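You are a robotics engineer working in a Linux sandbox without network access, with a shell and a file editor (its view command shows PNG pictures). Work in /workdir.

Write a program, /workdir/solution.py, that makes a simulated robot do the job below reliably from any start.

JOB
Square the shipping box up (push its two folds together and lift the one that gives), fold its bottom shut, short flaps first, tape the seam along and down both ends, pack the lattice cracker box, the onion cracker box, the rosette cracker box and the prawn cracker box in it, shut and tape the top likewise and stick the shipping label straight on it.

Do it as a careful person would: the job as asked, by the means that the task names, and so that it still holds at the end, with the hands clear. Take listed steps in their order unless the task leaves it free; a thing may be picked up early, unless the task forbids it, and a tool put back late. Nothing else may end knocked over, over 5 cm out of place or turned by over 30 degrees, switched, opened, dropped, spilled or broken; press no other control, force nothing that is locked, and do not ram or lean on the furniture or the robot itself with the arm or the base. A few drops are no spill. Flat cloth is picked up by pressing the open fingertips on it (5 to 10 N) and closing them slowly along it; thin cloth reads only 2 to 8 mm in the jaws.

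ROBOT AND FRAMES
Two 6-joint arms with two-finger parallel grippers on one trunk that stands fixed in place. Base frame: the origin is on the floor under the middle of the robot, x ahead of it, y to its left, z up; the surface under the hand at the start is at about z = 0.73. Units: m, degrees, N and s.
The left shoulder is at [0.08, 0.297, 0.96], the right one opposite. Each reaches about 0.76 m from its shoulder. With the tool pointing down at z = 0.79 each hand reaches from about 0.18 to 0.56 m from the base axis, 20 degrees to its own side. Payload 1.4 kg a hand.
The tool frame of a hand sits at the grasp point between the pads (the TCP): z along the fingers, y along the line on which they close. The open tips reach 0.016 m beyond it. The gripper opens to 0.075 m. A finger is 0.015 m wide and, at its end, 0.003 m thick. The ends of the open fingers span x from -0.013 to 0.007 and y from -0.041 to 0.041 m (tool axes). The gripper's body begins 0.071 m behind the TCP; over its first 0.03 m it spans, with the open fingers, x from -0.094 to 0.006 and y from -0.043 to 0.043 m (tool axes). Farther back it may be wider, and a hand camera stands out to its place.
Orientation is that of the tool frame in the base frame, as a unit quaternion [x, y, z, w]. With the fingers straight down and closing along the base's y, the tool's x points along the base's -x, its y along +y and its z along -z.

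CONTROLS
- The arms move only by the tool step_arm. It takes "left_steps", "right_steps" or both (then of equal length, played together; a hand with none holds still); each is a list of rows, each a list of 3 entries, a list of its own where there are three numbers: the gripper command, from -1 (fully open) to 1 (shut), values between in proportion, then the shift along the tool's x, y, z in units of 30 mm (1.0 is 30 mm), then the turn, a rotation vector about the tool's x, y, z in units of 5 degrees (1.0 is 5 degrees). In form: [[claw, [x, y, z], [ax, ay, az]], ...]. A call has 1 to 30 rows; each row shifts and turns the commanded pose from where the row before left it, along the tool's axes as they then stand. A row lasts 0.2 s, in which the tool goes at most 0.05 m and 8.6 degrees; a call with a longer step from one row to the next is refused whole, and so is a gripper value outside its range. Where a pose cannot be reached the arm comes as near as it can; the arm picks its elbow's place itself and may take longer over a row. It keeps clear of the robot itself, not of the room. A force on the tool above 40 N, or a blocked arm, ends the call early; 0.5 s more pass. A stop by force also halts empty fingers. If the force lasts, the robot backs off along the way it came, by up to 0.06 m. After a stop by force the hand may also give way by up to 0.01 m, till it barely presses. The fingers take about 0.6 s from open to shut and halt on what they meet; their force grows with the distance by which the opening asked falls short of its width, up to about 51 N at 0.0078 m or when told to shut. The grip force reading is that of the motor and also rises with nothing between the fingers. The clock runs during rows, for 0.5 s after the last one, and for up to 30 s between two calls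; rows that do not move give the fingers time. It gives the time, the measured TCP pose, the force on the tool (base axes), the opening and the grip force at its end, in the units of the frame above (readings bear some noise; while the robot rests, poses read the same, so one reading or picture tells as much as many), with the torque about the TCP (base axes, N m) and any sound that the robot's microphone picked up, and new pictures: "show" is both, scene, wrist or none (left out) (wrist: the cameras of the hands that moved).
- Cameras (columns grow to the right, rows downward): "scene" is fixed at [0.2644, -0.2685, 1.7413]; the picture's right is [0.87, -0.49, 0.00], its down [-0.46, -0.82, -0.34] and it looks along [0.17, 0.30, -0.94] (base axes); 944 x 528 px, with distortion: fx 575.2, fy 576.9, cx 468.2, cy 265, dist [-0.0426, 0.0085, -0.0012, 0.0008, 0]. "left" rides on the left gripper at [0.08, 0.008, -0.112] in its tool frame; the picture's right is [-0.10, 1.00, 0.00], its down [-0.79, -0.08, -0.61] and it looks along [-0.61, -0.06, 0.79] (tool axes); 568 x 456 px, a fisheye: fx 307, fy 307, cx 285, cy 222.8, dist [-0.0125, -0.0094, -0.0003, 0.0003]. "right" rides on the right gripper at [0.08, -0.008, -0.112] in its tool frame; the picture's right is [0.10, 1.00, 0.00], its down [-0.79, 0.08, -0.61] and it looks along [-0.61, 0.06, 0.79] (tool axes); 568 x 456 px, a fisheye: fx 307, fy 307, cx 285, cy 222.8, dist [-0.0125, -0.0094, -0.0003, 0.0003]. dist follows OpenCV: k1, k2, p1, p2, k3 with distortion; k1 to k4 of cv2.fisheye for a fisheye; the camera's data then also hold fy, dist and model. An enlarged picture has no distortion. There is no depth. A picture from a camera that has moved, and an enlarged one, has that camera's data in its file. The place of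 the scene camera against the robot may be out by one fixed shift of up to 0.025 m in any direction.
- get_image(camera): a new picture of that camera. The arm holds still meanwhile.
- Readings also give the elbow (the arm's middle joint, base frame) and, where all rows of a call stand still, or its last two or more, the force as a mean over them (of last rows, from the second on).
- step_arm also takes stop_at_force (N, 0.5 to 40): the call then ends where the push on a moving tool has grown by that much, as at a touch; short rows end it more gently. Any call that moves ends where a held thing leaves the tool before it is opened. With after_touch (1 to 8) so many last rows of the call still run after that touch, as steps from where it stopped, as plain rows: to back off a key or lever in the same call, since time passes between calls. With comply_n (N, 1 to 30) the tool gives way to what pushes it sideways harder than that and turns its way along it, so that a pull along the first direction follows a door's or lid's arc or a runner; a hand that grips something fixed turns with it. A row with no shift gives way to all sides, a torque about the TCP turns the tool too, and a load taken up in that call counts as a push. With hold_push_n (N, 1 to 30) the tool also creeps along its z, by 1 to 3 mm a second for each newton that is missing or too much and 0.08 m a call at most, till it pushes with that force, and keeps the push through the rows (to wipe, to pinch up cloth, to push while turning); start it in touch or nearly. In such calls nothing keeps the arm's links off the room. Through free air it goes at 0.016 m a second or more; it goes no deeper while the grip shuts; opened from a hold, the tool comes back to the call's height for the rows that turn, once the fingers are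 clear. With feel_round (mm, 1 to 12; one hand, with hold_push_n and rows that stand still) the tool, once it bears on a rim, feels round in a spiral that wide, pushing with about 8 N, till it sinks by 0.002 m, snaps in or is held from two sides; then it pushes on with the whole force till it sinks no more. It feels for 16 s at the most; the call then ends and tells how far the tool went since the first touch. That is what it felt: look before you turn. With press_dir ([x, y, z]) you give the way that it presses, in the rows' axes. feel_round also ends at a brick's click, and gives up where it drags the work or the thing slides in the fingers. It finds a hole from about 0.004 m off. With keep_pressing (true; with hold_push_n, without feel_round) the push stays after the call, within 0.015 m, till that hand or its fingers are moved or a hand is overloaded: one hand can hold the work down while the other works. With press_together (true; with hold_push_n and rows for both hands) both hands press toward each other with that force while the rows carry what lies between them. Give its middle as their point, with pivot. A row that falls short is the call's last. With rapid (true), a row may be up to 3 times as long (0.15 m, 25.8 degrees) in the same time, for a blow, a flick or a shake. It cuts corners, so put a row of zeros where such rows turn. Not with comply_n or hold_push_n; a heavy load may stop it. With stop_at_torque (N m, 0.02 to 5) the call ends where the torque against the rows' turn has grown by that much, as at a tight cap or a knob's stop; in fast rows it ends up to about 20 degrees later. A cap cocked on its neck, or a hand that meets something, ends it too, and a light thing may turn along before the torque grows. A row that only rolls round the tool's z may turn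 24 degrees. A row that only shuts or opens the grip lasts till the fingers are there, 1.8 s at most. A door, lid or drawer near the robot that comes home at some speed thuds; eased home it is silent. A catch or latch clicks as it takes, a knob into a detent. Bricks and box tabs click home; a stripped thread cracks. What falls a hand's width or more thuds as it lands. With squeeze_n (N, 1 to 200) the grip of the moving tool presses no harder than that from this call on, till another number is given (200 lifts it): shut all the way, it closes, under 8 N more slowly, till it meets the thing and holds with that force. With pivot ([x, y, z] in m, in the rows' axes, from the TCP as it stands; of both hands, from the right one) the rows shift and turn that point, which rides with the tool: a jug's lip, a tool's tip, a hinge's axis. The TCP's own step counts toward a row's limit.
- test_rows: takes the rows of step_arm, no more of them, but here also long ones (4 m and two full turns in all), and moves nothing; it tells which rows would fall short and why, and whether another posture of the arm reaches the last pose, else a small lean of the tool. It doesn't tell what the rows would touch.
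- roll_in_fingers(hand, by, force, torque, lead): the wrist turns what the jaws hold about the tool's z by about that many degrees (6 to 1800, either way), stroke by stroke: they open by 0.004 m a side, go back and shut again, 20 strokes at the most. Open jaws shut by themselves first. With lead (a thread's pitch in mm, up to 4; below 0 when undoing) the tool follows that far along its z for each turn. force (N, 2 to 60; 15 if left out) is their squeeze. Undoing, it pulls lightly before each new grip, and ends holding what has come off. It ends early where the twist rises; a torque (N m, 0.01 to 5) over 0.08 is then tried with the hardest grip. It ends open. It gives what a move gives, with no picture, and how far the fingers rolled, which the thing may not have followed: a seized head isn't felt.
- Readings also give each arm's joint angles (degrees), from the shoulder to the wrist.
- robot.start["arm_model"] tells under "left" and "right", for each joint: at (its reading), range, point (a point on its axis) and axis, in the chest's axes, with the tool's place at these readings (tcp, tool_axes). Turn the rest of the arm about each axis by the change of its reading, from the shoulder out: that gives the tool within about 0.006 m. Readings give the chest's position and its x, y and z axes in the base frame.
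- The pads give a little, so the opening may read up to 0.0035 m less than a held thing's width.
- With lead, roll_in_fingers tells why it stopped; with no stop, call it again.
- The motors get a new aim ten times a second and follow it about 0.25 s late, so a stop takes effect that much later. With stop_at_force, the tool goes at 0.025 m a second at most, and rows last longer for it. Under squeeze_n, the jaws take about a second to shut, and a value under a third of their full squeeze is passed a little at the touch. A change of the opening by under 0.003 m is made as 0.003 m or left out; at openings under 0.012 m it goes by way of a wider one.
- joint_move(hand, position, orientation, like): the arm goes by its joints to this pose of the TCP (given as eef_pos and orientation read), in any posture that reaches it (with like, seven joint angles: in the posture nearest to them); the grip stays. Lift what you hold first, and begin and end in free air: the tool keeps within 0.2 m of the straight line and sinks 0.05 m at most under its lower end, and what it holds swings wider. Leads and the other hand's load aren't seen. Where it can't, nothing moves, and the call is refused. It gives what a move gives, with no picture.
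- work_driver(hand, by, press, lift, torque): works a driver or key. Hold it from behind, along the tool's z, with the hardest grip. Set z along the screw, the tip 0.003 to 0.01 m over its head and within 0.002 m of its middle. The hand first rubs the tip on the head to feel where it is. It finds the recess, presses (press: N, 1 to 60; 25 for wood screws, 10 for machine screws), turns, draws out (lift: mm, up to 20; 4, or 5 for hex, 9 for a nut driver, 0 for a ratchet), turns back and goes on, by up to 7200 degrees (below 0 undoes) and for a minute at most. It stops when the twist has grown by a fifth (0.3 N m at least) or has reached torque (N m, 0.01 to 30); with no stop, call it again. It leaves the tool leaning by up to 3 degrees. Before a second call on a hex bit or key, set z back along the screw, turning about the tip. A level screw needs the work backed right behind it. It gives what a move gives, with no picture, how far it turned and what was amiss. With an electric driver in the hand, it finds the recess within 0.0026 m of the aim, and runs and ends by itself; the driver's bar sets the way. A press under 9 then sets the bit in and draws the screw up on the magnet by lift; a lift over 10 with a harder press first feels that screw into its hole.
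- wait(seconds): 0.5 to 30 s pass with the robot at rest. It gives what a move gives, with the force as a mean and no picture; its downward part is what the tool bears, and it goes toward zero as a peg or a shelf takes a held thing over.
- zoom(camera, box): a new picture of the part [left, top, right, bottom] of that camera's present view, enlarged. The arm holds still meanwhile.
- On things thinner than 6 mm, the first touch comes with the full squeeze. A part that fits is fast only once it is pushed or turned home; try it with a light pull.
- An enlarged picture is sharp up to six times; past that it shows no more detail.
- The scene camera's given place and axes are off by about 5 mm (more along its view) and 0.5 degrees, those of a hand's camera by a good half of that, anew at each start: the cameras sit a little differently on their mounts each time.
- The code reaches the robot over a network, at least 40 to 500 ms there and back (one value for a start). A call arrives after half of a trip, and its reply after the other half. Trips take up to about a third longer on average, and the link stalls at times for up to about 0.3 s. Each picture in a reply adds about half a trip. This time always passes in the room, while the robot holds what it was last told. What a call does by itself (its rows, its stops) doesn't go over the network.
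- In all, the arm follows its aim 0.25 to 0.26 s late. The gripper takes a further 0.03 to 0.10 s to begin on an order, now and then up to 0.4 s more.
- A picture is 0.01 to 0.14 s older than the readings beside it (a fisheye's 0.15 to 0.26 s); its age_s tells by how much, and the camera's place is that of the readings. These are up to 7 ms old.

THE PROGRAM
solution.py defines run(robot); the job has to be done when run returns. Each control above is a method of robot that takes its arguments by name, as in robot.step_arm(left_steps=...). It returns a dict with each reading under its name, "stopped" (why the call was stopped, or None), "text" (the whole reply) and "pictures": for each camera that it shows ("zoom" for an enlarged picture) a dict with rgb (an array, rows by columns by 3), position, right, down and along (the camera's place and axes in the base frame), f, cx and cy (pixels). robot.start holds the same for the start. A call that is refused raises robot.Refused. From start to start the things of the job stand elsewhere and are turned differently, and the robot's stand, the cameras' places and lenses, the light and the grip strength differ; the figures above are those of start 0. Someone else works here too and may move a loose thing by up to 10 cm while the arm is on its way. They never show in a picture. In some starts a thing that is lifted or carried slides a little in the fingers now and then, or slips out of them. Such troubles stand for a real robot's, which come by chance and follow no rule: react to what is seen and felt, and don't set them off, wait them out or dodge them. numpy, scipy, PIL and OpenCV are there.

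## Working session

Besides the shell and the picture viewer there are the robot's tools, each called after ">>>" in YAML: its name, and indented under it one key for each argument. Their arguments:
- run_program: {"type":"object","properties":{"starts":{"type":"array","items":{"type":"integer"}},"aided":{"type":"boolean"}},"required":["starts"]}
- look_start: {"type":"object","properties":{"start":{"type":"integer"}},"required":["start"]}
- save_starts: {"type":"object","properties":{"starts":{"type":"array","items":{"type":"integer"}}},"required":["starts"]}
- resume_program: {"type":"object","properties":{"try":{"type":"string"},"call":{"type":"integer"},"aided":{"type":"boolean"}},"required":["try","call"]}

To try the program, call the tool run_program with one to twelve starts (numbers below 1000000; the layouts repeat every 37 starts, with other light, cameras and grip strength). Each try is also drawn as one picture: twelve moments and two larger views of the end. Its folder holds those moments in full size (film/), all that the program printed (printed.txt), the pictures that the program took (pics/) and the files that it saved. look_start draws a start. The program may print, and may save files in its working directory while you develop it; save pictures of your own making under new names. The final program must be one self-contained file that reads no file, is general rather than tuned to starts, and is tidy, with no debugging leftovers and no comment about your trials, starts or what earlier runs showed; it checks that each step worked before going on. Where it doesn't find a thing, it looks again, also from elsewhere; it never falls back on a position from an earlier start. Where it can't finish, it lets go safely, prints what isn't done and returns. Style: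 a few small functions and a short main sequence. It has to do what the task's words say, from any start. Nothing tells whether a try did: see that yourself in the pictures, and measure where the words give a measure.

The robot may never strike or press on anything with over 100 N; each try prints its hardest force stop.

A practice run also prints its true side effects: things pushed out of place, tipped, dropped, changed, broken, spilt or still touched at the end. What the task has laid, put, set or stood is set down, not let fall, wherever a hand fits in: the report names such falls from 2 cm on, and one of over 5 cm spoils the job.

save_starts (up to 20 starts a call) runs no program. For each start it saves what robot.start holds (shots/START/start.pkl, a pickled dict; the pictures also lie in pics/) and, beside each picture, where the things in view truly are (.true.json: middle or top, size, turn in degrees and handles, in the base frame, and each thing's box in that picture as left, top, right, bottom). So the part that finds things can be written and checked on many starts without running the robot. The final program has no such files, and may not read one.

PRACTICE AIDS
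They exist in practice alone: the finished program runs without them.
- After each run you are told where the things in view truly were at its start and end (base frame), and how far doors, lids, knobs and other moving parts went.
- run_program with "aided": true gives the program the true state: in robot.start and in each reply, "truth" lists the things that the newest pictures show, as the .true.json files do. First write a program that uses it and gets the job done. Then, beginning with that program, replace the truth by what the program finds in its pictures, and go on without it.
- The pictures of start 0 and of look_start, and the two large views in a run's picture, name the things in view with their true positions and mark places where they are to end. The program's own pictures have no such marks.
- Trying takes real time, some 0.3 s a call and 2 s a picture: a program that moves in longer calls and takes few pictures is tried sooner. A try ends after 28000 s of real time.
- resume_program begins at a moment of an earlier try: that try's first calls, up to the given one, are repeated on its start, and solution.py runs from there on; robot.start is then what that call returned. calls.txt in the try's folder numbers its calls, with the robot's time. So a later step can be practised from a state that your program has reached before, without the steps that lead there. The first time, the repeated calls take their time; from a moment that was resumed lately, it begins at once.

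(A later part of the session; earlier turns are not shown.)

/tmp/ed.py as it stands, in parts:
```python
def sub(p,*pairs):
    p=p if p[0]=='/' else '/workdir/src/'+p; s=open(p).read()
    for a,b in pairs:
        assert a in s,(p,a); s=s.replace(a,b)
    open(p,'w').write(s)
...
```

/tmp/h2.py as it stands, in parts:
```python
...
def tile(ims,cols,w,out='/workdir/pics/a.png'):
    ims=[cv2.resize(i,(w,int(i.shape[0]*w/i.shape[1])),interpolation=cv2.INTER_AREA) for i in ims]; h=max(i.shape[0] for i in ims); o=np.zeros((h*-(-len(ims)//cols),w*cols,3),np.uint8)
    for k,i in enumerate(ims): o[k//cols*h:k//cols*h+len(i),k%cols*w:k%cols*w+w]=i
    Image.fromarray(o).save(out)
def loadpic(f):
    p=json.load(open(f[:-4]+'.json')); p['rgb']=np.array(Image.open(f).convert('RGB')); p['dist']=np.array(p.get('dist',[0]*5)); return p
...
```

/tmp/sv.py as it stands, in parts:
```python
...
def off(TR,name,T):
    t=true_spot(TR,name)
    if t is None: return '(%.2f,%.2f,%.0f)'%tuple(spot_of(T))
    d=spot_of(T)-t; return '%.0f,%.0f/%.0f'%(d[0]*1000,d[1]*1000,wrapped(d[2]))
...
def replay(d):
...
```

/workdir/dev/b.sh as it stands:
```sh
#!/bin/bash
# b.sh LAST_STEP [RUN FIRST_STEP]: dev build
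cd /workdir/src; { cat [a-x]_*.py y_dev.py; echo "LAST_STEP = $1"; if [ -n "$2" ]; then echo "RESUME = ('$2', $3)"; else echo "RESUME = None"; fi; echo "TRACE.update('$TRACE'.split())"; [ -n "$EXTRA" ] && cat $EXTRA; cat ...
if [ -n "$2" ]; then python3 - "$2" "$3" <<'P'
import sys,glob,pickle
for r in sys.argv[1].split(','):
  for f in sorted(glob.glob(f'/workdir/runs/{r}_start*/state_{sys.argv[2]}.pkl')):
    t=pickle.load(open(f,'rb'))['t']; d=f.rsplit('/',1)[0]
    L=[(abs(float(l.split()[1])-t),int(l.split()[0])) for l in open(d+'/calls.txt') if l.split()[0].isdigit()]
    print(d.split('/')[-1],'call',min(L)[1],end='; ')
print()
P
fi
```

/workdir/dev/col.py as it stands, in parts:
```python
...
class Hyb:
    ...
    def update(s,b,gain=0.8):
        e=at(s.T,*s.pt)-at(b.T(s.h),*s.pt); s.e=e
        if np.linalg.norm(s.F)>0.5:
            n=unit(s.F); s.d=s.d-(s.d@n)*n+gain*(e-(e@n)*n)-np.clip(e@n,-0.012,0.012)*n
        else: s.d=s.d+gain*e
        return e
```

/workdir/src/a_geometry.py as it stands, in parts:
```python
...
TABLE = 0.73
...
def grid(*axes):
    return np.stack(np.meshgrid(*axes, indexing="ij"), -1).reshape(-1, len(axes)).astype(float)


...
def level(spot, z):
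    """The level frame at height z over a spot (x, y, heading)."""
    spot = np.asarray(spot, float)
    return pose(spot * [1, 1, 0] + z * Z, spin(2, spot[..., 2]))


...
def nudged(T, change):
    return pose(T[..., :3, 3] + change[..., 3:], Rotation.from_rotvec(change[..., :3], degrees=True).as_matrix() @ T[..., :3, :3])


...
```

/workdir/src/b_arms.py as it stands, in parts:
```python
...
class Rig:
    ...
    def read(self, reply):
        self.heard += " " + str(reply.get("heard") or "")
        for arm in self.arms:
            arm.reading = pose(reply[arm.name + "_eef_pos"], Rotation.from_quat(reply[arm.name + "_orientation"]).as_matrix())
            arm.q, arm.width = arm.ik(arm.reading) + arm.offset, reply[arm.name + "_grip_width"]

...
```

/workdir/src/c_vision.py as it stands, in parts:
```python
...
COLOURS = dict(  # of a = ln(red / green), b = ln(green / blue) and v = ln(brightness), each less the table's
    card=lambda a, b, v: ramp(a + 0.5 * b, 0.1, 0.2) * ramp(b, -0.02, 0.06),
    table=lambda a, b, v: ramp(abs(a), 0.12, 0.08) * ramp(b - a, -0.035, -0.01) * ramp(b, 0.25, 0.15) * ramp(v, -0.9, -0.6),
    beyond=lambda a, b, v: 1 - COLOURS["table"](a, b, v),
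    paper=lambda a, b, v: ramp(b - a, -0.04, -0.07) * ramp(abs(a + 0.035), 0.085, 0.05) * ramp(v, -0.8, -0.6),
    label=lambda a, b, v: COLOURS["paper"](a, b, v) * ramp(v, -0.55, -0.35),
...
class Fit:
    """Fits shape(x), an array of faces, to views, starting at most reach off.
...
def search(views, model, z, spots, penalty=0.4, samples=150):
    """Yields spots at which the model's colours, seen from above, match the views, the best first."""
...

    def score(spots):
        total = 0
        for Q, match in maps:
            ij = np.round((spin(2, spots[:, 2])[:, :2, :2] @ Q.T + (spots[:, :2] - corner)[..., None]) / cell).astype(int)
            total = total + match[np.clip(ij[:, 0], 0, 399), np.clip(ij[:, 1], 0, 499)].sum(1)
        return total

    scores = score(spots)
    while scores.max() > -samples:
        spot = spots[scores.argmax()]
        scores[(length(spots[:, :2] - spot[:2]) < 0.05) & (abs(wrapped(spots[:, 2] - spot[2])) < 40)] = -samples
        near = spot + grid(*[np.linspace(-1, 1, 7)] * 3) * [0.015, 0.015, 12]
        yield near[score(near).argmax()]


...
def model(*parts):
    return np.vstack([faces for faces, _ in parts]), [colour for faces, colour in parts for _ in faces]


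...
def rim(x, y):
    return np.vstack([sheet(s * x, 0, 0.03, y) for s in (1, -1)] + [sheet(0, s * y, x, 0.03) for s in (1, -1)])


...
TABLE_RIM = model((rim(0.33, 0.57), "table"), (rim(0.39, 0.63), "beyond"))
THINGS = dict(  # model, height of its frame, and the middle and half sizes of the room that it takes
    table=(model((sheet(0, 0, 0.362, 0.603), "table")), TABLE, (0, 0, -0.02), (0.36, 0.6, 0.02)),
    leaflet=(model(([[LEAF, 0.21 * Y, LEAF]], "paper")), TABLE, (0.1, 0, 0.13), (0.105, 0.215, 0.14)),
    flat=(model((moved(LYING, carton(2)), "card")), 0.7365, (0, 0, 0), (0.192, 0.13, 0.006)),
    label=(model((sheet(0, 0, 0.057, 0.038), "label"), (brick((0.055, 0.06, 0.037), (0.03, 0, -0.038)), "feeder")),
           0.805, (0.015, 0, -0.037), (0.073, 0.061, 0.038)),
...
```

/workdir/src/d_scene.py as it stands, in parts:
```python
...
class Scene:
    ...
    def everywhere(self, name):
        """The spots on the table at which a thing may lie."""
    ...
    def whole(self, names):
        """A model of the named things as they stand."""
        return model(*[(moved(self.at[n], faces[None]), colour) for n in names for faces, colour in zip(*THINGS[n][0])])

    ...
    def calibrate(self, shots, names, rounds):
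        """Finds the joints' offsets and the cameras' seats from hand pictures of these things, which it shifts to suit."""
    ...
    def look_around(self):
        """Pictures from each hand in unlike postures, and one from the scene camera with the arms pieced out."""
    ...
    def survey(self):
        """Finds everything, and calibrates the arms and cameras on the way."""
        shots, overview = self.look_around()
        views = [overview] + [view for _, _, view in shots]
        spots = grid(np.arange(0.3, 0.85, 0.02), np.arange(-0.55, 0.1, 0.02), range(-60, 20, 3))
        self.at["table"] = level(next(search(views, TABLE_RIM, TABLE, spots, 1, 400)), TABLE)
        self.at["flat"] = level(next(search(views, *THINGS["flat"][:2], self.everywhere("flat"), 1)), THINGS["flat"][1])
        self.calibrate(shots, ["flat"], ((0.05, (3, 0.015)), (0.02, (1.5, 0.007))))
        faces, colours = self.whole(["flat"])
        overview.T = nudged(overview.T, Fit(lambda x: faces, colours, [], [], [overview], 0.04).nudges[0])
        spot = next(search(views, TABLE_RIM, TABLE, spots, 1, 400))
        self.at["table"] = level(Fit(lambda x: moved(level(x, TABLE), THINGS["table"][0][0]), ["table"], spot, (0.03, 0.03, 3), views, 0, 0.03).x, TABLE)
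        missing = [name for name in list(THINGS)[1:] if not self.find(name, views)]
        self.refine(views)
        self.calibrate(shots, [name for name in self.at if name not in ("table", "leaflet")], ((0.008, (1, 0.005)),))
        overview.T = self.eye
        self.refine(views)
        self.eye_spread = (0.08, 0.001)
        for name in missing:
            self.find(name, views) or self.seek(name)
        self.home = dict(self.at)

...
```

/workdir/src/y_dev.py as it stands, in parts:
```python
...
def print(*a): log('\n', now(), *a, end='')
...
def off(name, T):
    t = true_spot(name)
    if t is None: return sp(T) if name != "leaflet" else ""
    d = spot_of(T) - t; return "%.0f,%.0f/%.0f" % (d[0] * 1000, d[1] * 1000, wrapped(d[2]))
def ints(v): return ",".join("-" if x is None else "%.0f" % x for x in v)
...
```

View /workdir/pics/a.png

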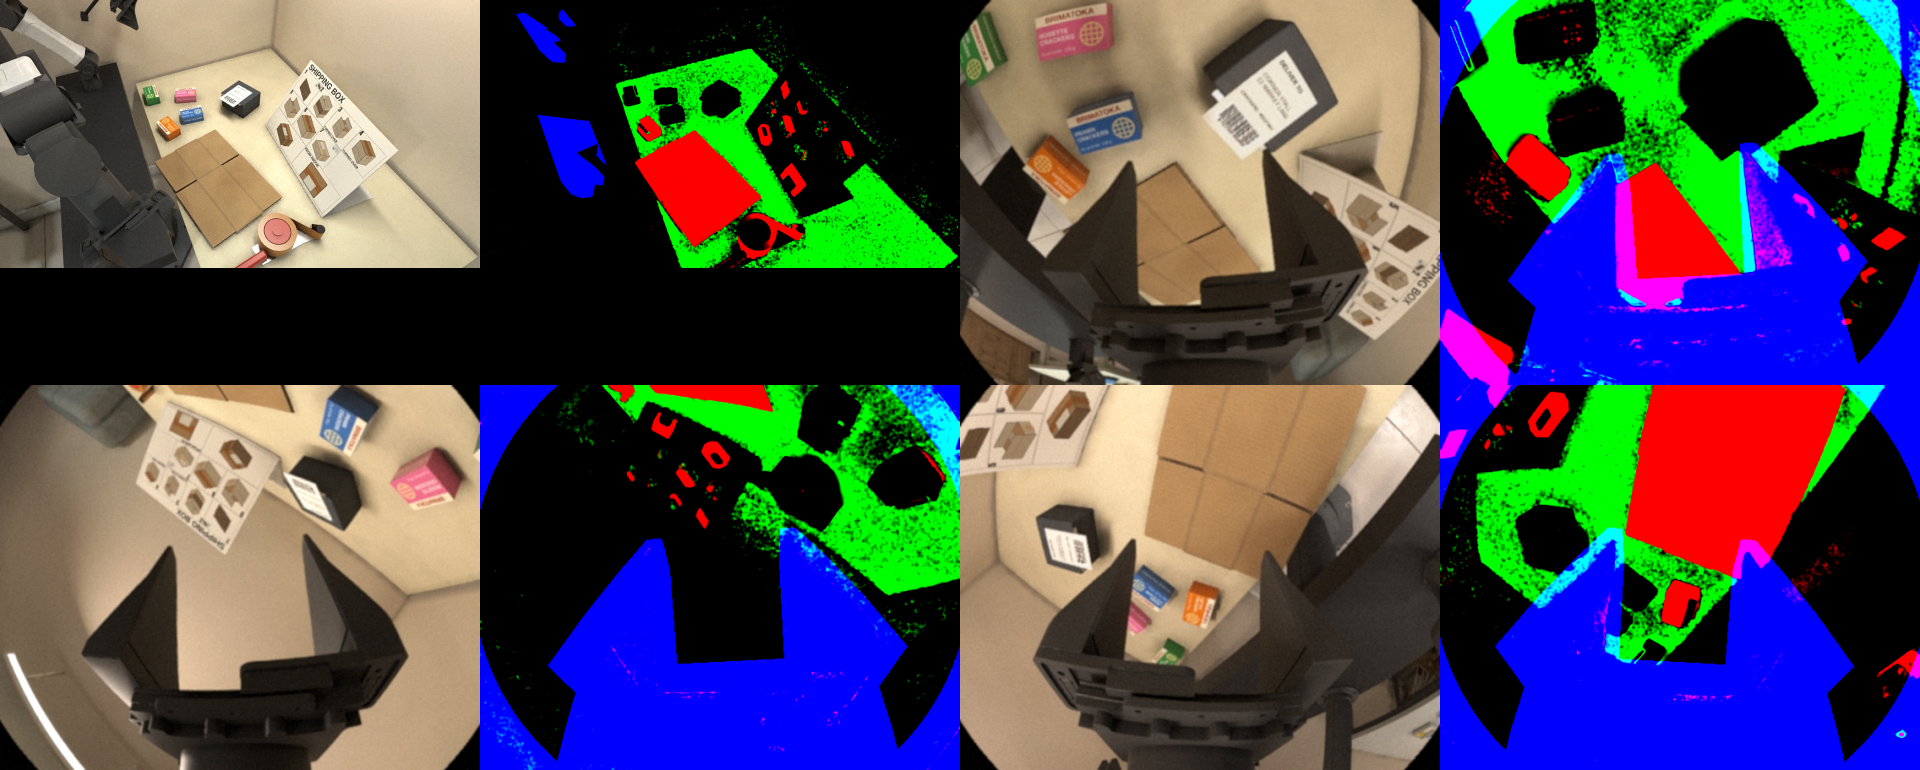

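```bash
cd /workdir; cp -r src /tmp/src_ctx19; cat /tmp/ed.py; python3 - <<'E'
import pickle
L=pickle.load(open('/tmp/layouts.pkl','rb'))
import numpy as np; np.set_printoptions(precision=2,suppress=True)
for n in sorted(L): print(n,'tab',L[n].get('table'),'flat',L[n].get('flat'),'gun',L[n].get('gun'))
E
ls runs | grep -E '^(10[5-9]|11[0-9])_' | while read d; do [ -f runs/$d/state_0.pkl ] && echo -n "$d "; done; du -sh runs; df -h /workdir | tail -1
```

```text
def sub(p,*pairs):
    p=p if p[0]=='/' else '/workdir/src/'+p; s=open(p).read()
    for a,b in pairs:
        assert a in s,(p,a); s=s.replace(a,b)
    open(p,'w').write(s)
def between(p,a,b,new):
    p=p if p[0]=='/' else '/workdir/src/'+p; s=open(p).read(); i=s.index(a); j=s.index(b,i) if b else len(s); open(p,'w').write(s[:i]+new+s[j:])
0 tab [ 0.57 -0.12 -0.05] flat [  0.4   -0.12 -90.  ] gun [ 0.34 -0.47 11.95]
1 tab [ 0.57 -0.12 -0.19] flat [  0.35  -0.17 -70.  ] gun [ 0.34 -0.46 19.59]
2 tab [ 0.67 -0.18 -0.35] flat [  0.5   -0.17 -90.  ] gun [ 0.44 -0.52 11.56]
3 tab [ 0.67 -0.12  0.45] flat [  0.52  -0.13 -70.  ] gun [ 0.48 -0.48  0.27]
4 tab [ 0.67 -0.12  0.05] flat [  0.44  -0.14 -75.  ] gun [ 0.5  -0.49 20.05]
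5 tab [ 0.72 -0.17 -0.09] flat [  0.49  -0.16 -72.  ] gun [ 0.56 -0.52 11.  ]
6 tab [  0.36  -0.38 -44.84] flat [   0.26   -0.28 -164.  ] gun [ -0.06  -0.52 -13.84]
7 tab [ 0.57 -0.07  0.26] flat [   0.42   -0.11 -126.  ] gun [ 0.4  -0.44 20.26]
8 tab [ 0.67 -0.17  0.36] flat [  0.53  -0.18 -61.  ] gun [ 0.55 -0.6  33.44]
9 tab [  0.49  -0.31 -44.9 ] flat [   0.44   -0.25 -108.  ] gun [  0.16  -0.44 -22.  ]
10 tab [ 0.57 -0.17  0.21] flat [  0.35  -0.21 -78.  ] gun [ 0.36 -0.57 46.25]
11 tab [ 0.62 -0.17  0.08] flat [  0.45  -0.24 -75.  ] gun [ 0.45 -0.54 20.08]
12 tab [ 0.62 -0.12  0.24] flat [  0.51  -0.1  -87.  ] gun [ 0.47 -0.45 34.19]
13 tab [ 0.67 -0.17 -0.07] flat [  0.5   -0.17 -90.  ] gun [ 0.44 -0.52 11.93]
14 tab [ 0.67 -0.12  0.19] flat [  0.48  -0.11 -87.  ] gun [ 0.46 -0.52 15.59]
15 tab [ 0.67 -0.08  0.03] flat [  0.48  -0.08 -88.  ] gun [ 0.42 -0.38  4.28]
16 tab [ 0.57 -0.12  0.35] flat [   0.41   -0.15 -100.  ] gun [ 0.45 -0.47  2.15]
17 tab [ 0.67 -0.17 -0.14] flat [  0.5   -0.17 -90.  ] gun [ 0.44 -0.52 11.92]
18 tab [  0.49  -0.31 -45.28] flat [   0.35   -0.21 -105.  ] gun [  0.11  -0.4  -34.  ]
19 tab [ 0.57 -0.17 -0.01] flat [  0.4  -0.2 -81. ] gun [ 0.4  -0.54 19.99]
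20 tab [ 0.62 -0.17  0.  ] flat [  0.45  -0.17 -90.  ] gun [ 0.39 -0.52 12.  ]
21 tab [  0.43  -0.38 -45.03] flat [   0.35   -0.31 -133.  ] gun [ -0.02  -0.51 -23.  ]
22 tab [  0.5   -0.31 -45.03] flat [   0.39   -0.2  -110.  ] gun [  0.12  -0.32 -45.  ]
23 tab [  0.43  -0.38 -45.01] flat [   0.31   -0.26 -135.  ] gun [ 0.1  -0.49 -8.18]
24 tab [ 0.62 -0.12  0.01] flat [  0.44  -0.15 -87.  ] gun [ 0.45 -0.49 20.01]
25 tab [ 0.72 -0.12  0.08] flat [  0.48  -0.16 -96.  ] gun [ 0.6  -0.48  9.6 ]
26 tab [ 0.62 -0.17  0.21] flat [  0.51  -0.15 -98.  ] gun [ 0.39 -0.52 13.61]
27 tab [ 0.62 -0.12  0.39] flat [   0.41   -0.15 -100.  ] gun [ 0.47 -0.5  14.44]
28 tab [  0.49  -0.38 -45.19] flat [   0.4    -0.27 -157.  ] gun [  0.07  -0.43 -41.  ]
29 tab [ 0.72 -0.17  0.21] flat [  0.51  -0.2  -88.  ] gun [ 0.59 -0.53 33.73]
30 tab [ 0.67 -0.12  0.19] flat [  0.5  -0.1 -73. ] gun [ 0.45 -0.54 28.45]
31 tab [  0.36  -0.38 -45.  ] flat [   0.27   -0.25 -131.  ] gun [  0.03  -0.44 -45.  ]
32 tab [ 0.62 -0.12  0.01] flat [  0.45  -0.12 -90.  ] gun [ 0.43 -0.52 41.82]
33 tab [ 0.67 -0.12  0.01] flat [   0.47   -0.16 -106.  ] gun [ 0.5  -0.44 18.31]
34 tab [  0.49  -0.38 -44.85] flat [   0.4    -0.28 -151.  ] gun [  0.06  -0.49 -14.  ]
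35 tab [ 0.62 -0.17 -0.  ] flat [   0.51   -0.17 -124.  ] gun [ 0.49 -0.5   4.4 ]
36 tab [  0.42  -0.31 -45.  ] flat [   0.28   -0.22 -148.  ] gun [ 0.09 -0.54 10.97]
105_start74 105_start75 105_start76 105_start77 105_start79 105_start81 105_start82 105_start85 113_start12 113_start13 113_start17 113_start19 113_start20 113_start24 113_start26 113_start27 113_start76 113_start79 117_start18 117_start22 117_start28 117_start31 117_start6 117_start9 118_start111 118_start112 118_start113 118_start114 118_start116 118_start118 118_start119 118_start122 118_start123 118_start124 6.2G	runs
/dev/vda        252G  7.9G   74G  10% /
```

```bash
cd /workdir; python3 - <<'E'
import json,glob
for d in sorted(glob.glob('shots/*'),key=lambda s:int(s.split('/')[1])):
    out={}
    for f in glob.glob(d+'/pics/*.true.json'):
        t=json.load(open(f)); out.update({x['name']:x for x in (t if isinstance(t,list) else t['things'])})
    i=out.get('shipping box inside'); n=int(d.split('/')[1]); print(n,n%37,i and (i['top'][:2],i['yaw']),end=' | ')
E
echo; head -5 runs/113_start12/log.txt | cut -c1-200
```

```text
0 0 ([0.355, -0.038], -90.0) | 1 1 ([0.285, -0.108], -70.0) | 2 2 ([0.455, -0.088], -90.0) | 3 3 ([0.454, -0.066], -70.0) | 4 4 ([0.372, -0.07], -75.0) | 5 5 ([0.426, -0.099], -72.0) | 6 6 ([0.32, -0.213], -164.0) | 7 7 ([0.427, -0.017], -126.0) | 8 8 ([0.448, -0.134], -61.0) | 9 9 ([0.417, -0.156], -108.0) | 10 10 ([0.289, -0.143], -78.0) | 11 11 ([0.384, -0.17], -75.0) | 12 12 ([0.432, -0.146], 3.0) | 13 13 ([0.455, -0.088], -90.0) | 14 14 ([0.435, -0.028], -87.0) | 15 15 ([0.429, -0.004], -88.0) | 16 16 ([0.375, -0.068], -100.0) | 17 17 ([0.455, -0.088], -90.0) | 18 18 ([0.329, -0.123], -105.0) | 19 19 ([0.344, -0.13], -81.0) | 20 20 ([0.405, -0.088], -90.0) | 21 21 ([0.371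, -0.22], -133.0) | 22 22 ([0.38, -0.111], -110.0) | 23 23 ([0.33, -0.172], -135.0) | 24 24 ([0.386, -0.072], -87.0) | 25 25 ([0.443, -0.074], -96.0) | 26 26 ([0.48, -0.068], -98.0) | 27 27 ([0.384, -0.068], -100.0) | 28 28 ([0.452, -0.198], -157.0) | 29 29 ([0.463, -0.121], -88.0) | 30 30 ([0.431, -0.038], -73.0) | 31 31 ([0.285, -0.162], -131.0) | 32 32 ([0.405, -0.038], -90.0) | 33 33 ([0.446, -0.069], -106.0) | 34 34 ([0.453, -0.197], -151.0) | 35 35 ([0.515, -0.079], -124.0) | 36 36 ([0.326, -0.142], -148.0) | 
 lea ; fla -1,11/1; lab -8,16/1; gun 8,10/2; lat -8,8/1; oni -12,8/1; ros -11,12/1; pra -9,16/2;
 tab (0.619,-0.106,1); fla 1,12/1; lea ; lab -5,15/2; gun 11,14/2; lat -4,8/2; oni -8,10/1; ros -4,13/1; pra -7,16/2;
== 0 make_room #55 t=88
 #55 take r gun 8 gun 13,12/2; w22 True
 #63 put gun (0.400,-0.600,30) inhand 0 -15,-0,-1 82 gun 15,2/2;
```

```bash
cd /workdir; python3 - <<'E'
exec(open('/tmp/ed.py').read())
sub('c_vision.py',("    scores = score(spots)\n","    scores = np.concatenate([score(part) for part in np.array_split(spots, 20)])\n"))
sub('d_scene.py',('''        spots = grid(np.arange(0.3, 0.85, 0.02), np.arange(-0.55, 0.1, 0.02), range(-60, 20, 3))
        self.at["table"] = level(next(search(views, TABLE_RIM, TABLE, spots, 1, 400)), TABLE)
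        self.at["flat"] = level(next(search(views, *THINGS["flat"][:2], self.everywhere("flat"), 1)), THINGS["flat"][1])
''','''        spots = grid(np.arange(0.2, 0.7, 0.025), np.arange(-0.5, 0.2, 0.025), range(-180, 0, 10))
        self.at["flat"] = level(next(search(views, *THINGS["flat"][:2], spots, 1)), THINGS["flat"][1])
'''),('''        spot = next(search(views, TABLE_RIM, TABLE, spots, 1, 400))
''','''        spots = grid(np.arange(0.3, 0.85, 0.02), np.arange(-0.55, 0.1, 0.02), range(-60, 20, 3))
        spot = next(search(views, TABLE_RIM, TABLE, spots, 1, 400))
'''))
E
cd /tmp; cat > v2.py <<'E'
import sys; a=sys.argv[1:]; sys.argv=['x']
exec(open('/tmp/sv.py').read())
LAY=pickle.load(open('/tmp/layouts.pkl','rb'))
COLOURS['top']=lambda *t:np.maximum(COLOURS['table'](*t),COLOURS['card'](*t))
COLOURS['out']=lambda *t:1-COLOURS['top'](*t)
for d in a:
    n=int(d.split('start')[1])%37; s=replay(d); shots,ov=s.look_around(); views=[ov]+[v for _,_,v in shots]
    spots = grid(np.arange(0.2, 0.7, 0.025), np.arange(-0.5, 0.2, 0.025), range(-180, 0, 10))
    s.at["flat"] = level(next(search(views, *THINGS["flat"][:2], spots, 1)), THINGS["flat"][1]); o=off(s.TR,'flat',s.at['flat'])
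    try: s.calibrate(shots, ["flat"], ((0.05, (3, 0.015)), (0.02, (1.5, 0.007))))
    except Trouble as e: print(d,o,e); continue
    faces, colours = s.whole(["flat"]); ov.T = nudged(ov.T, Fit(lambda x: faces, colours, [], [], [ov], 0.04).nudges[0])
    print(d,o,off(s.TR,'flat',s.at['flat']),end=' | ')
    spots = grid(np.arange(0.3, 0.85, 0.02), np.arange(-0.55, 0.1, 0.02), range(-60, 20, 3))
    for M,vs in ((TABLE_RIM,views),(model((rim(0.33, 0.57), "top"), (rim(0.39, 0.63), "out")),views),(model((rim(0.33, 0.57), "top"), (rim(0.39, 0.63), "beyond")),views)):
        e=next(search(vs,M,TABLE,spots,1,400))-LAY[n]['table']; print('%.0f,%.0f/%.0f'%(e[0]*1000,e[1]*1000,e[2]),end='  ')
    print(flush=True)
E
(python3 v2.py 118_start1{21,15,11,12,13,14,16,18,19,22,23,24} 117_start{18,22,28} > o1.txt &  python3 v2.py 117_start{31,6,9} 113_start{12,13,17,19,20,24,26,27,76,79} 105_start{74,85} > o2.txt; wait); cat o1.txt o2.txt
```

```text
118_start121 -5,-23/4 14,11/3 | -5,12/3  10,12/3  10,12/3  
118_start115 -11,6/-5 24,11/2 | 14,21/3  14,16/3  19,21/-0  
118_start111 -5,8/0 7,1/-0 | -1,2/0  -1,2/0  -1,2/0  
118_start112 -10,18/-4 2,-11/-3 | -4,-11/-3  -9,-11/-3  -4,-6/-3  
118_start113 15,-2/0 -5,-2/-0 | -21,12/0  -16,7/0  -21,17/0  
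118_start114 1,6/0 -4,-7/-1 | -26,-11/-0  -26,-11/-0  -11,-6/-3  
118_start116 11,-14/2 -2,13/2 | -17,17/3  -17,22/3  -17,22/3  
118_start118 4,-12/0 4,3/1 | -5,11/-0  -0,16/-0  -0,11/-0  
118_start119 4,-8/1 -0,2/0 | -18,6/-0  -13,11/-0  -18,11/-0  
118_start122 2,-14/1 12,2/1 | 4,6/-0  -1,11/-0  -1,6/-0  
118_start123 10,-8/177 -5,6/-179 | -19,14/-0  -19,9/-0  -14,9/-0  
118_start124 20,-12/-4 -8,-12/-2 | -21,-1/-3  -21,-6/-3  -16,-11/0  
117_start18 18,-3/5 2,4/2 | -4,-1/3  -9,4/3  -4,-1/3  
117_start22 -5,7/0 3,-4/-0 | -6,-0/0  -1,-5/0  -1,-5/0  
117_start28 4,1/1 -3,-4/-0 | -9,1/0  -9,-4/0  -9,1/0  
117_start31 9,2/-5 -9,-0/-2 | -12,75/0  -12,75/0  238,65/30  
117_start6 -1,3/4 -2,3/1 | -11,14/-0  -11,14/-0  -11,14/-0  
117_start9 10,-14/8 11,7/3 | 10,1/6  -5,1/3  5,6/6  
113_start12 0,-13/177 -6,10/-179 | -19,19/-0  -24,24/-0  -24,29/-0  
113_start13 15,8/-6 -7,-12/-3 | -16,-11/-3  -16,-6/-3  -31,-11/0  
113_start17 -0,8/4 -3,-11/-1 | -15,-15/0  -15,-15/-3  -30,-10/-3  
113_start19 -11,-3/-3 9,3/0 | -6,20/0  4,15/0  -1,15/0  
113_start20 -10,8/0 2,-6/-1 | -11,-3/-0  -6,-8/-0  -11,-8/-0  
113_start24 10,-10/1 11,11/2 | 0,7/3  5,12/-0  0,12/-0  
113_start26 -23,-7/4 11,5/2 | -3,6/-0  -3,6/-0  2,11/-0  
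113_start27 -4,5/0 1,-5/-1 | -12,-9/-0  -12,-9/-0  -12,-9/-0  
113_start76 15,-7/0 -6,-5/-0 | -21,7/0  -16,7/0  -16,2/0  
113_start79 16,-19/2 1,14/2 | -12,32/4  -12,32/3  -7,32/3  
105_start74 -10,-2/0 9,3/0 | 4,12/0  4,12/0  4,12/0  
105_start85 2,-4/-1 13,1/0 | -1,1/-0  4,-4/-0  -1,1/-0  
```

```bash
cd /workdir/runs; for d in 105_* 113_* 118_*; do echo -n "$d: "; awk '/^== 3 /{f=1} f&&/ take /&&!a{a=1; print $0} f&&/fold_shor /&&!b{b=1; print $0} f&&/ square /&&!c{c=1; print $0}' $d/log.txt | sed 's/\[[lr] gap[^]]*\]//g' | awk '{for(i=1;i<=NF;i++){ if($i~/^\(/) printf "%s",$i; if($i~/^T[0-9]/) printf " %s",$i}; printf " > "}'; echo; done
```

```text
105_start74: (0.417,-0.088,-69) T38[0,-0,0,1](0.452,-0.064,-92) > (0.415,-0.122,-92) T36[-1,-0,-2,1] > (0.444,-0.096,-92) T63[-1,1,-3,1] > 
105_start75: (0.416,-0.087,-70) T39[0,-0,0,1](0.356,-0.052,-99) > (0.310,-0.114,-99) T37[-2,-0,-2,1] > (0.341,-0.093,-99) T62[-1,-0,-2,1] > 
105_start76: (0.414,-0.081,-70) T40[0,-0,0,0](0.416,-0.088,-92) > (0.377,-0.154,-94) T38[-2,-0,-0,0] > (0.402,-0.135,-93) T63[-1,2,-0,0] > 
105_start77: (0.413,-0.086,-69) T40[0,-0,0,1](0.452,-0.076,-92) > (0.410,-0.137,-93) T38[-2,-0,-2,1] > (0.441,-0.118,-93) T64[-1,2,-2,1] > 
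105_start79: (0.485,-0.046,-49) T42[0,-0,0,0](0.440,-0.076,-92) > (0.402,-0.140,-93) T39[-1,-0,-0,0] > (0.429,-0.120,-92) T62[-1,0,0,0] > 
105_start81: (0.412,-0.069,-69) T40[0,-0,0,0](0.452,-0.064,-92) > (0.417,-0.135,-93) T38[-1,-0,-0,0] > (0.441,-0.111,-92) T62[-1,1,-1,0] > 
105_start82: (0.412,-0.088,-69) T38[0,-0,0,1](0.440,-0.076,-92) > (0.395,-0.151,-94) T35[-2,-0,-0,1] > (0.426,-0.126,-93) T62[-1,0,1,1] > 
105_start85: (0.402,-0.084,-70) T39[0,-0,0,1](0.416,-0.076,-92) > (0.380,-0.147,-93) T38[-2,-0,-1,1] > (0.405,-0.123,-92) T64[-2,0,-2,1] > 
113_start12: (0.401,-0.113,-70) T39[0,-1,0,0](0.452,-0.064,-92) > (0.420,-0.132,-92) T40[-2,-1,1,0] > (0.441,-0.112,-92) T63[-1,1,0,0] > 
113_start13: (0.450,-0.100,-51) T40[0,-0,0,1](0.428,-0.112,-99) > (0.387,-0.167,-99) T40[-1,-0,1,1] > (0.415,-0.151,-99) T63[-1,1,2,1] > 
113_start17: (0.482,-0.086,-43) T41[0,-0,0,0](0.392,-0.124,-99) > (0.357,-0.175,-99) T42[-3,0,-1,-0] > (0.384,-0.157,-100) T65[-2,0,-1,-0] > 
113_start19: 
113_start20: (0.414,-0.083,-69) T38[0,-0,0,1](0.452,-0.040,-92) > (0.409,-0.111,-92) T35[-3,-0,-1,1] > (0.440,-0.084,-92) T64[-1,2,-2,1] > 
113_start24: (0.415,-0.080,-70) T37[0,-0,0,1](0.452,-0.064,-92) > (0.417,-0.128,-92) T2[1,-0,-1,0] > 
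113_start26: (0.402,-0.096,-69) T40[0,-0,0,1](0.428,-0.076,-92) > (0.390,-0.145,-92) T37[-2,0,-1,1] > (0.419,-0.120,-92) T62[-1,1,-1,1] > 
113_start27: (0.413,-0.075,-69) T39[0,-0,0,1](0.440,-0.076,-92) > (0.402,-0.148,-92) T38[-3,-0,-0,1] > (0.430,-0.124,-92) T64[-2,0,-0,1] > 
113_start76: (0.418,-0.087,-71) T42[0,-0,0,0](0.404,-0.088,-92) > (0.372,-0.153,-92) T39[-1,-0,-2,0] > (0.395,-0.132,-92) T64[-1,1,-3,0] > 
113_start79: (0.525,-0.020,-30) T37[0,-0,0,1](0.440,-0.076,-92) > (0.398,-0.140,-93) T36[-1,-0,-1,1] > (0.430,-0.120,-92) T60[-1,1,-1,1] > 
118_start111: (0.416,-0.082,-70) T37[0,-0,0,1](0.440,-0.064,-92) > (0.406,-0.127,-92) T2[1,-0,-0,0] > (0.422,-0.100,-95) T2[6,4,-6,-3] > 
118_start112: (0.413,-0.087,-70) T39[0,-0,0,1](0.428,-0.064,-99) > (0.382,-0.129,-100) T37[-2,-0,-1,1] > (0.408,-0.114,-100) T57[-2,1,-2,1] > 
118_start113: (0.402,-0.083,-70) T40[0,-0,0,1](0.404,-0.076,-92) > (0.368,-0.145,-93) T39[-2,-0,-0,1] > (0.393,-0.124,-92) T61[-1,0,-1,1] > 
118_start114: (0.413,-0.094,-70) T42[0,0,0,1](0.440,-0.076,-92) > (0.402,-0.145,-93) T40[-2,0,-0,1] > (0.427,-0.124,-92) T62[-2,2,-0,1] > 
118_start115: 
118_start116: (0.459,-0.062,-60) T41[0,-0,0,1](0.452,-0.064,-92) > (0.412,-0.131,-93) T38[-2,0,1,1] > (0.439,-0.110,-92) T61[-1,0,1,1] > 
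118_start118: (0.415,-0.068,-70) T36[0,-0,0,1](0.452,-0.064,-92) > (0.414,-0.141,-93) T34[-4,-0,-2,1] > (0.444,-0.114,-92) T62[-2,1,-2,1] > 
118_start119: (0.413,-0.085,-70) T38[0,-0,0,1](0.428,-0.088,-99) > (0.378,-0.159,-101) T35[-3,-0,-1,1] > (0.411,-0.142,-99) T61[-2,1,-0,1] > 
118_start121: 
118_start122: (0.401,-0.088,-69) T39[0,-0,0,1](0.416,-0.076,-92) > (0.374,-0.151,-94) T36[-3,-0,-1,1] > (0.402,-0.129,-93) T61[-2,0,-1,1] > 
118_start123: (0.405,-0.091,-70) T35[0,-0,0,1](0.452,-0.064,-92) > (0.414,-0.130,-92) T2[0,-0,0,0] > (0.426,-0.096,-95) T2[5,3,-5,-3] > 
118_start124: (0.448,-0.093,-51) T40[0,-0,0,0](0.428,-0.112,-99) > (0.383,-0.171,-100) T37[-1,-0,1,0] > (0.412,-0.155,-100) T63[-1,1,2,0] > 
```

```bash
cd /workdir; TRACE="carry" MOST=0 EXTRA=<(echo "MOST=0") dev/b.sh 3 118 3
```

```text
118_start111 call 124; 118_start112 call 139; 118_start113 call 133; 118_start114 call 270; 118_start116 call 138; 118_start118 call 158; 118_start119 call 131; 118_start122 call 138; 118_start123 call 237; 118_start124 call 146; 
```

>>> resume_program:
  try: "118_start111"
  call: 127
  aided: true

```text
start 111: the program ran to its end; ended at 351 s after 97 calls; force stops 0; side effects: order carton back bottom is still touched; picture: runs/119_start111/film.png
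truly, at the start (base frame, m): shipping box middle [0.4, -0.038, 0.732], turned -90.0 degrees; lattice cracker box middle [0.329, 0.128, 0.749], turned 60.0 degrees; shipping box inside top [0.355, -0.038, 0.813], turned -90.0 degrees; onion cracker box middle [0.285, 0.36, 0.749], turned -170.0 degrees; rosette cracker box middle [0.394, 0.35, 0.749], turned -1.0 degrees; prawn cracker box middle [0.42, 0.261, 0.749], turned 22.0 degrees; shipping label middle [0.525, 0.212, 0.805], turned -90.0 degrees; shipping box left bottom flap middle [0.313, -0.008, 0.738], turned to 0.0 degrees (shut 90.0, open 0.0); shipping box front bottom flap middle [0.309, -0.038, 0.732], turned to 0.0 degrees (shut 90.0, open 0.0); shipping box left wall middle [0.4, -0.008, 0.738], turned to 2.0 degrees (shut 90.0, open 0.0); shipping box back bottom flap middle [0.309, -0.198, 0.741], turned to 0.0 degrees (shut 90.0, open 0.0); shipping box left top flap middle [0.487, -0.008, 0.738], turned to 0.0 degrees (shut 90.0, open 0.0); shipping box front top flap middle [0.491, -0.038, 0.732], turned to 0.0 degrees (shut 90.0, open 0.0); shipping box back wall middle [0.4, -0.198, 0.741], turned to 178.0 degrees (shut 90.0, open 0.0); label feeder middle [0.551, 0.212, 0.767], turned -90.0 degrees; shipping box back top flap middle [0.491, -0.198, 0.741], turned to 0.0 degrees (shut 90.0, open 0.0)
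truly, at the end (base frame, m): shipping box middle [0.334, -0.082, 0.861], turned -94.0 degrees; lattice cracker box middle [0.329, 0.128, 0.749], turned 60.0 degrees; shipping box inside top [0.414, -0.088, 0.908], turned -94.0 degrees; onion cracker box middle [0.285, 0.36, 0.749], turned -170.0 degrees; rosette cracker box middle [0.394, 0.35, 0.749], turned -1.0 degrees; prawn cracker box middle [0.42, 0.261, 0.749], turned 22.0 degrees; shipping label middle [0.525, 0.212, 0.805], turned -90.0 degrees; shipping box left bottom flap middle [0.418, -0.02, 0.912], turned to 87.8 degrees (shut 90.0, open 0.0); shipping box left wall middle [0.424, 0.02, 0.864], turned to 87.6 degrees (shut 90.0, open 0.0); shipping box back bottom flap middle [0.46, -0.098, 0.937], turned to 57.8 degrees (shut 90.0, open 0.0); shipping box back wall middle [0.497, -0.101, 0.866], turned to 92.4 degrees (shut 90.0, open 0.0); shipping box front bottom flap middle [0.332, -0.082, 0.953], turned to 0.7 degrees (shut 90.0, open 0.0); shipping box right bottom flap middle [0.411, -0.163, 0.91], turned to 91.2 degrees (shut 90.0, open 0.0); shipping box left top flap middle [0.426, 0.021, 0.776], turned to -1.2 degrees (shut 90.0, open 0.0); shipping box back top flap middle [0.498, -0.101, 0.775], turned to 1.0 degrees (shut 90.0, open 0.0); shipping box right wall middle [0.407, -0.203, 0.864], turned to 87.6 degrees (shut 90.0, open 0.0)
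truly, parts that move: shipping box left bottom flap turns from 90 (shut) to 0 (open) degrees: 0 at the start, -5.5 to 165.9 on the way, 87.8 at the end; shipping box front bottom flap turns from 90 (shut) to 0 (open) degrees: 0 at the start, -2.5 to 1.1 on the way, 0.7 at the end; shipping box left wall turns from 90 (shut) to 0 (open) degrees: 2 at the start, 2 to 112.8 on the way, 87.6 at the end; shipping box back bottom flap turns from 90 (shut) to 0 (open) degrees: 0 at the start, -5.3 to 57.8 on the way, 57.8 at the end; shipping box left top flap turns from 90 (shut) to 0 (open) degrees: 0 at the start, -1.6 to 0 on the way, -1.2 at the end; shipping box front top flap turns from 90 (shut) to 0 (open) degrees: 0 at the start, 0 to 3.9 on the way, 1.3 at the end; shipping box back wall turns from 90 (shut) to 0 (open) degrees: 178 at the start, 67.2 to 178 on the way, 92.4 at the end; shipping box back top flap turns from 90 (shut) to 0 (open) degrees: 0 at the start, -1.2 to 1.7 on the way, 1 at the end
```

```bash
cd /workdir; head -12 runs/119_start111/log.txt | cut -c1-250; sed -n 120,146p runs/118_start111/calls.txt | tr '\n' ';'; python3 - <<'E'
exec(open('/tmp/h2.py').read())
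fs=sorted(glob.glob('/workdir/runs/119_start111/pics/*scene.png'))
g=sorted(glob.glob('/workdir/runs/118_start111/pics/*scene.png')); g=[f for f in g if 150<int(f.split('/')[-1][:3])<182]
print([f[-13:] for f in fs[:8]],[f[-13:] for f in g])
tile([loadpic(f)['rgb'][60:500,150:700] for f in fs[1:7]+g[:3]],3,550)
E
```

```text
== 3 fold_short_flaps #0 t=234
 #4 take (0.416,-0.082,-70) mv1 38[-1,-3,-1,-1] 75 T37[0,-0,0,1] e7,3,-0/0 l-1,-1,1 r2,1,1  spot (0.440,-0.064,-92) 16
  #10 L1522  l-7,5,-14 f-1,2,-1 T38[-4,-0,0,1] @399,-96,867/2,1,-77
  #11 L1522  l-9,6,-10 f-3,1,-2 T38[-4,-0,-0,1] @393,-110,869/4,1,-83
  #12 L1522  l-8,3,-6 f-4,2,-4 T38[-2,-0,-1,1] @390,-126,873/5,1,-89
  #13 L1524  l-2,1,3 f-1,0,1 T38[-3,-0,-1,1] @396,-131,863/6,-1,-90
 #16 fold_shor (0.401,-0.134,-93) mv9 39[-6,-3,-0,-2] 75 T38[-3,-0,-1,1] e8,3,-2/0 l-2,-2,1 r1,1,2 
 #27 square (0.429,-0.109,-93) mv7 66[-3,-4,-0,-1] 78 T64[-2,0,-2,1] e8,2,-1/-1 l1,-4,-1 r-2,4,1 
 #38 look (0.441,-0.076,-92) mv3 86[-3,30,-1,-1] 71/43 T85[-2,27,-2,0] e7,3,-1/-0 l2,-1,-2 r-2,2,-0 
 #50 look (0.432,-0.083,-93) mv9 85[-4,151,-0,-2] 78/77/80/77 T85[-1,151,-0,-1] e9,2,-1/0 l-0,-1,-1 r-1,4,-0 
 #54 take (0.432,-0.082,-93) mv2 86[-3,89,-1,-2] 77 T85[-1,150,-0,-1] e9,3,-0/-0 l0,-2,-1 r-2,1,0 
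120 227.8 s step_arm;121 229.2 s step_arm;122 230.0 s step_arm;123 232.0 s step_arm;124 233.8 s step_arm;125 233.8 s get_image;126 234.0 s get_image;127 234.1 s get_image;128 237.5 s step_arm;129 237.5 s get_image;130 237.7 s get_image;131 237.8 s get_image;132 239.5 s step_arm;133 241.3 s step_arm;134 242.1 s step_arm;135 244.1 s step_arm;136 247.1 s step_arm;137 248.7 s step_arm;138 249.9 s step_arm;139 250.9 s step_arm;140 252.1 s step_arm;141 252.1 s get_image;142 252.3 s get_image;143 252.4 s get_image;144 254.9 s step_arm;145 256.7 s step_arm;146 258.2 s step_arm;['156_scene.png', '164_scene.png', '165_scene.png', '166_scene.png', '167_scene.png', '168_scene.png', '180_scene.png', '191_scene.png'] ['162_scene.png', '172_scene.png', '176_scene.png']
```

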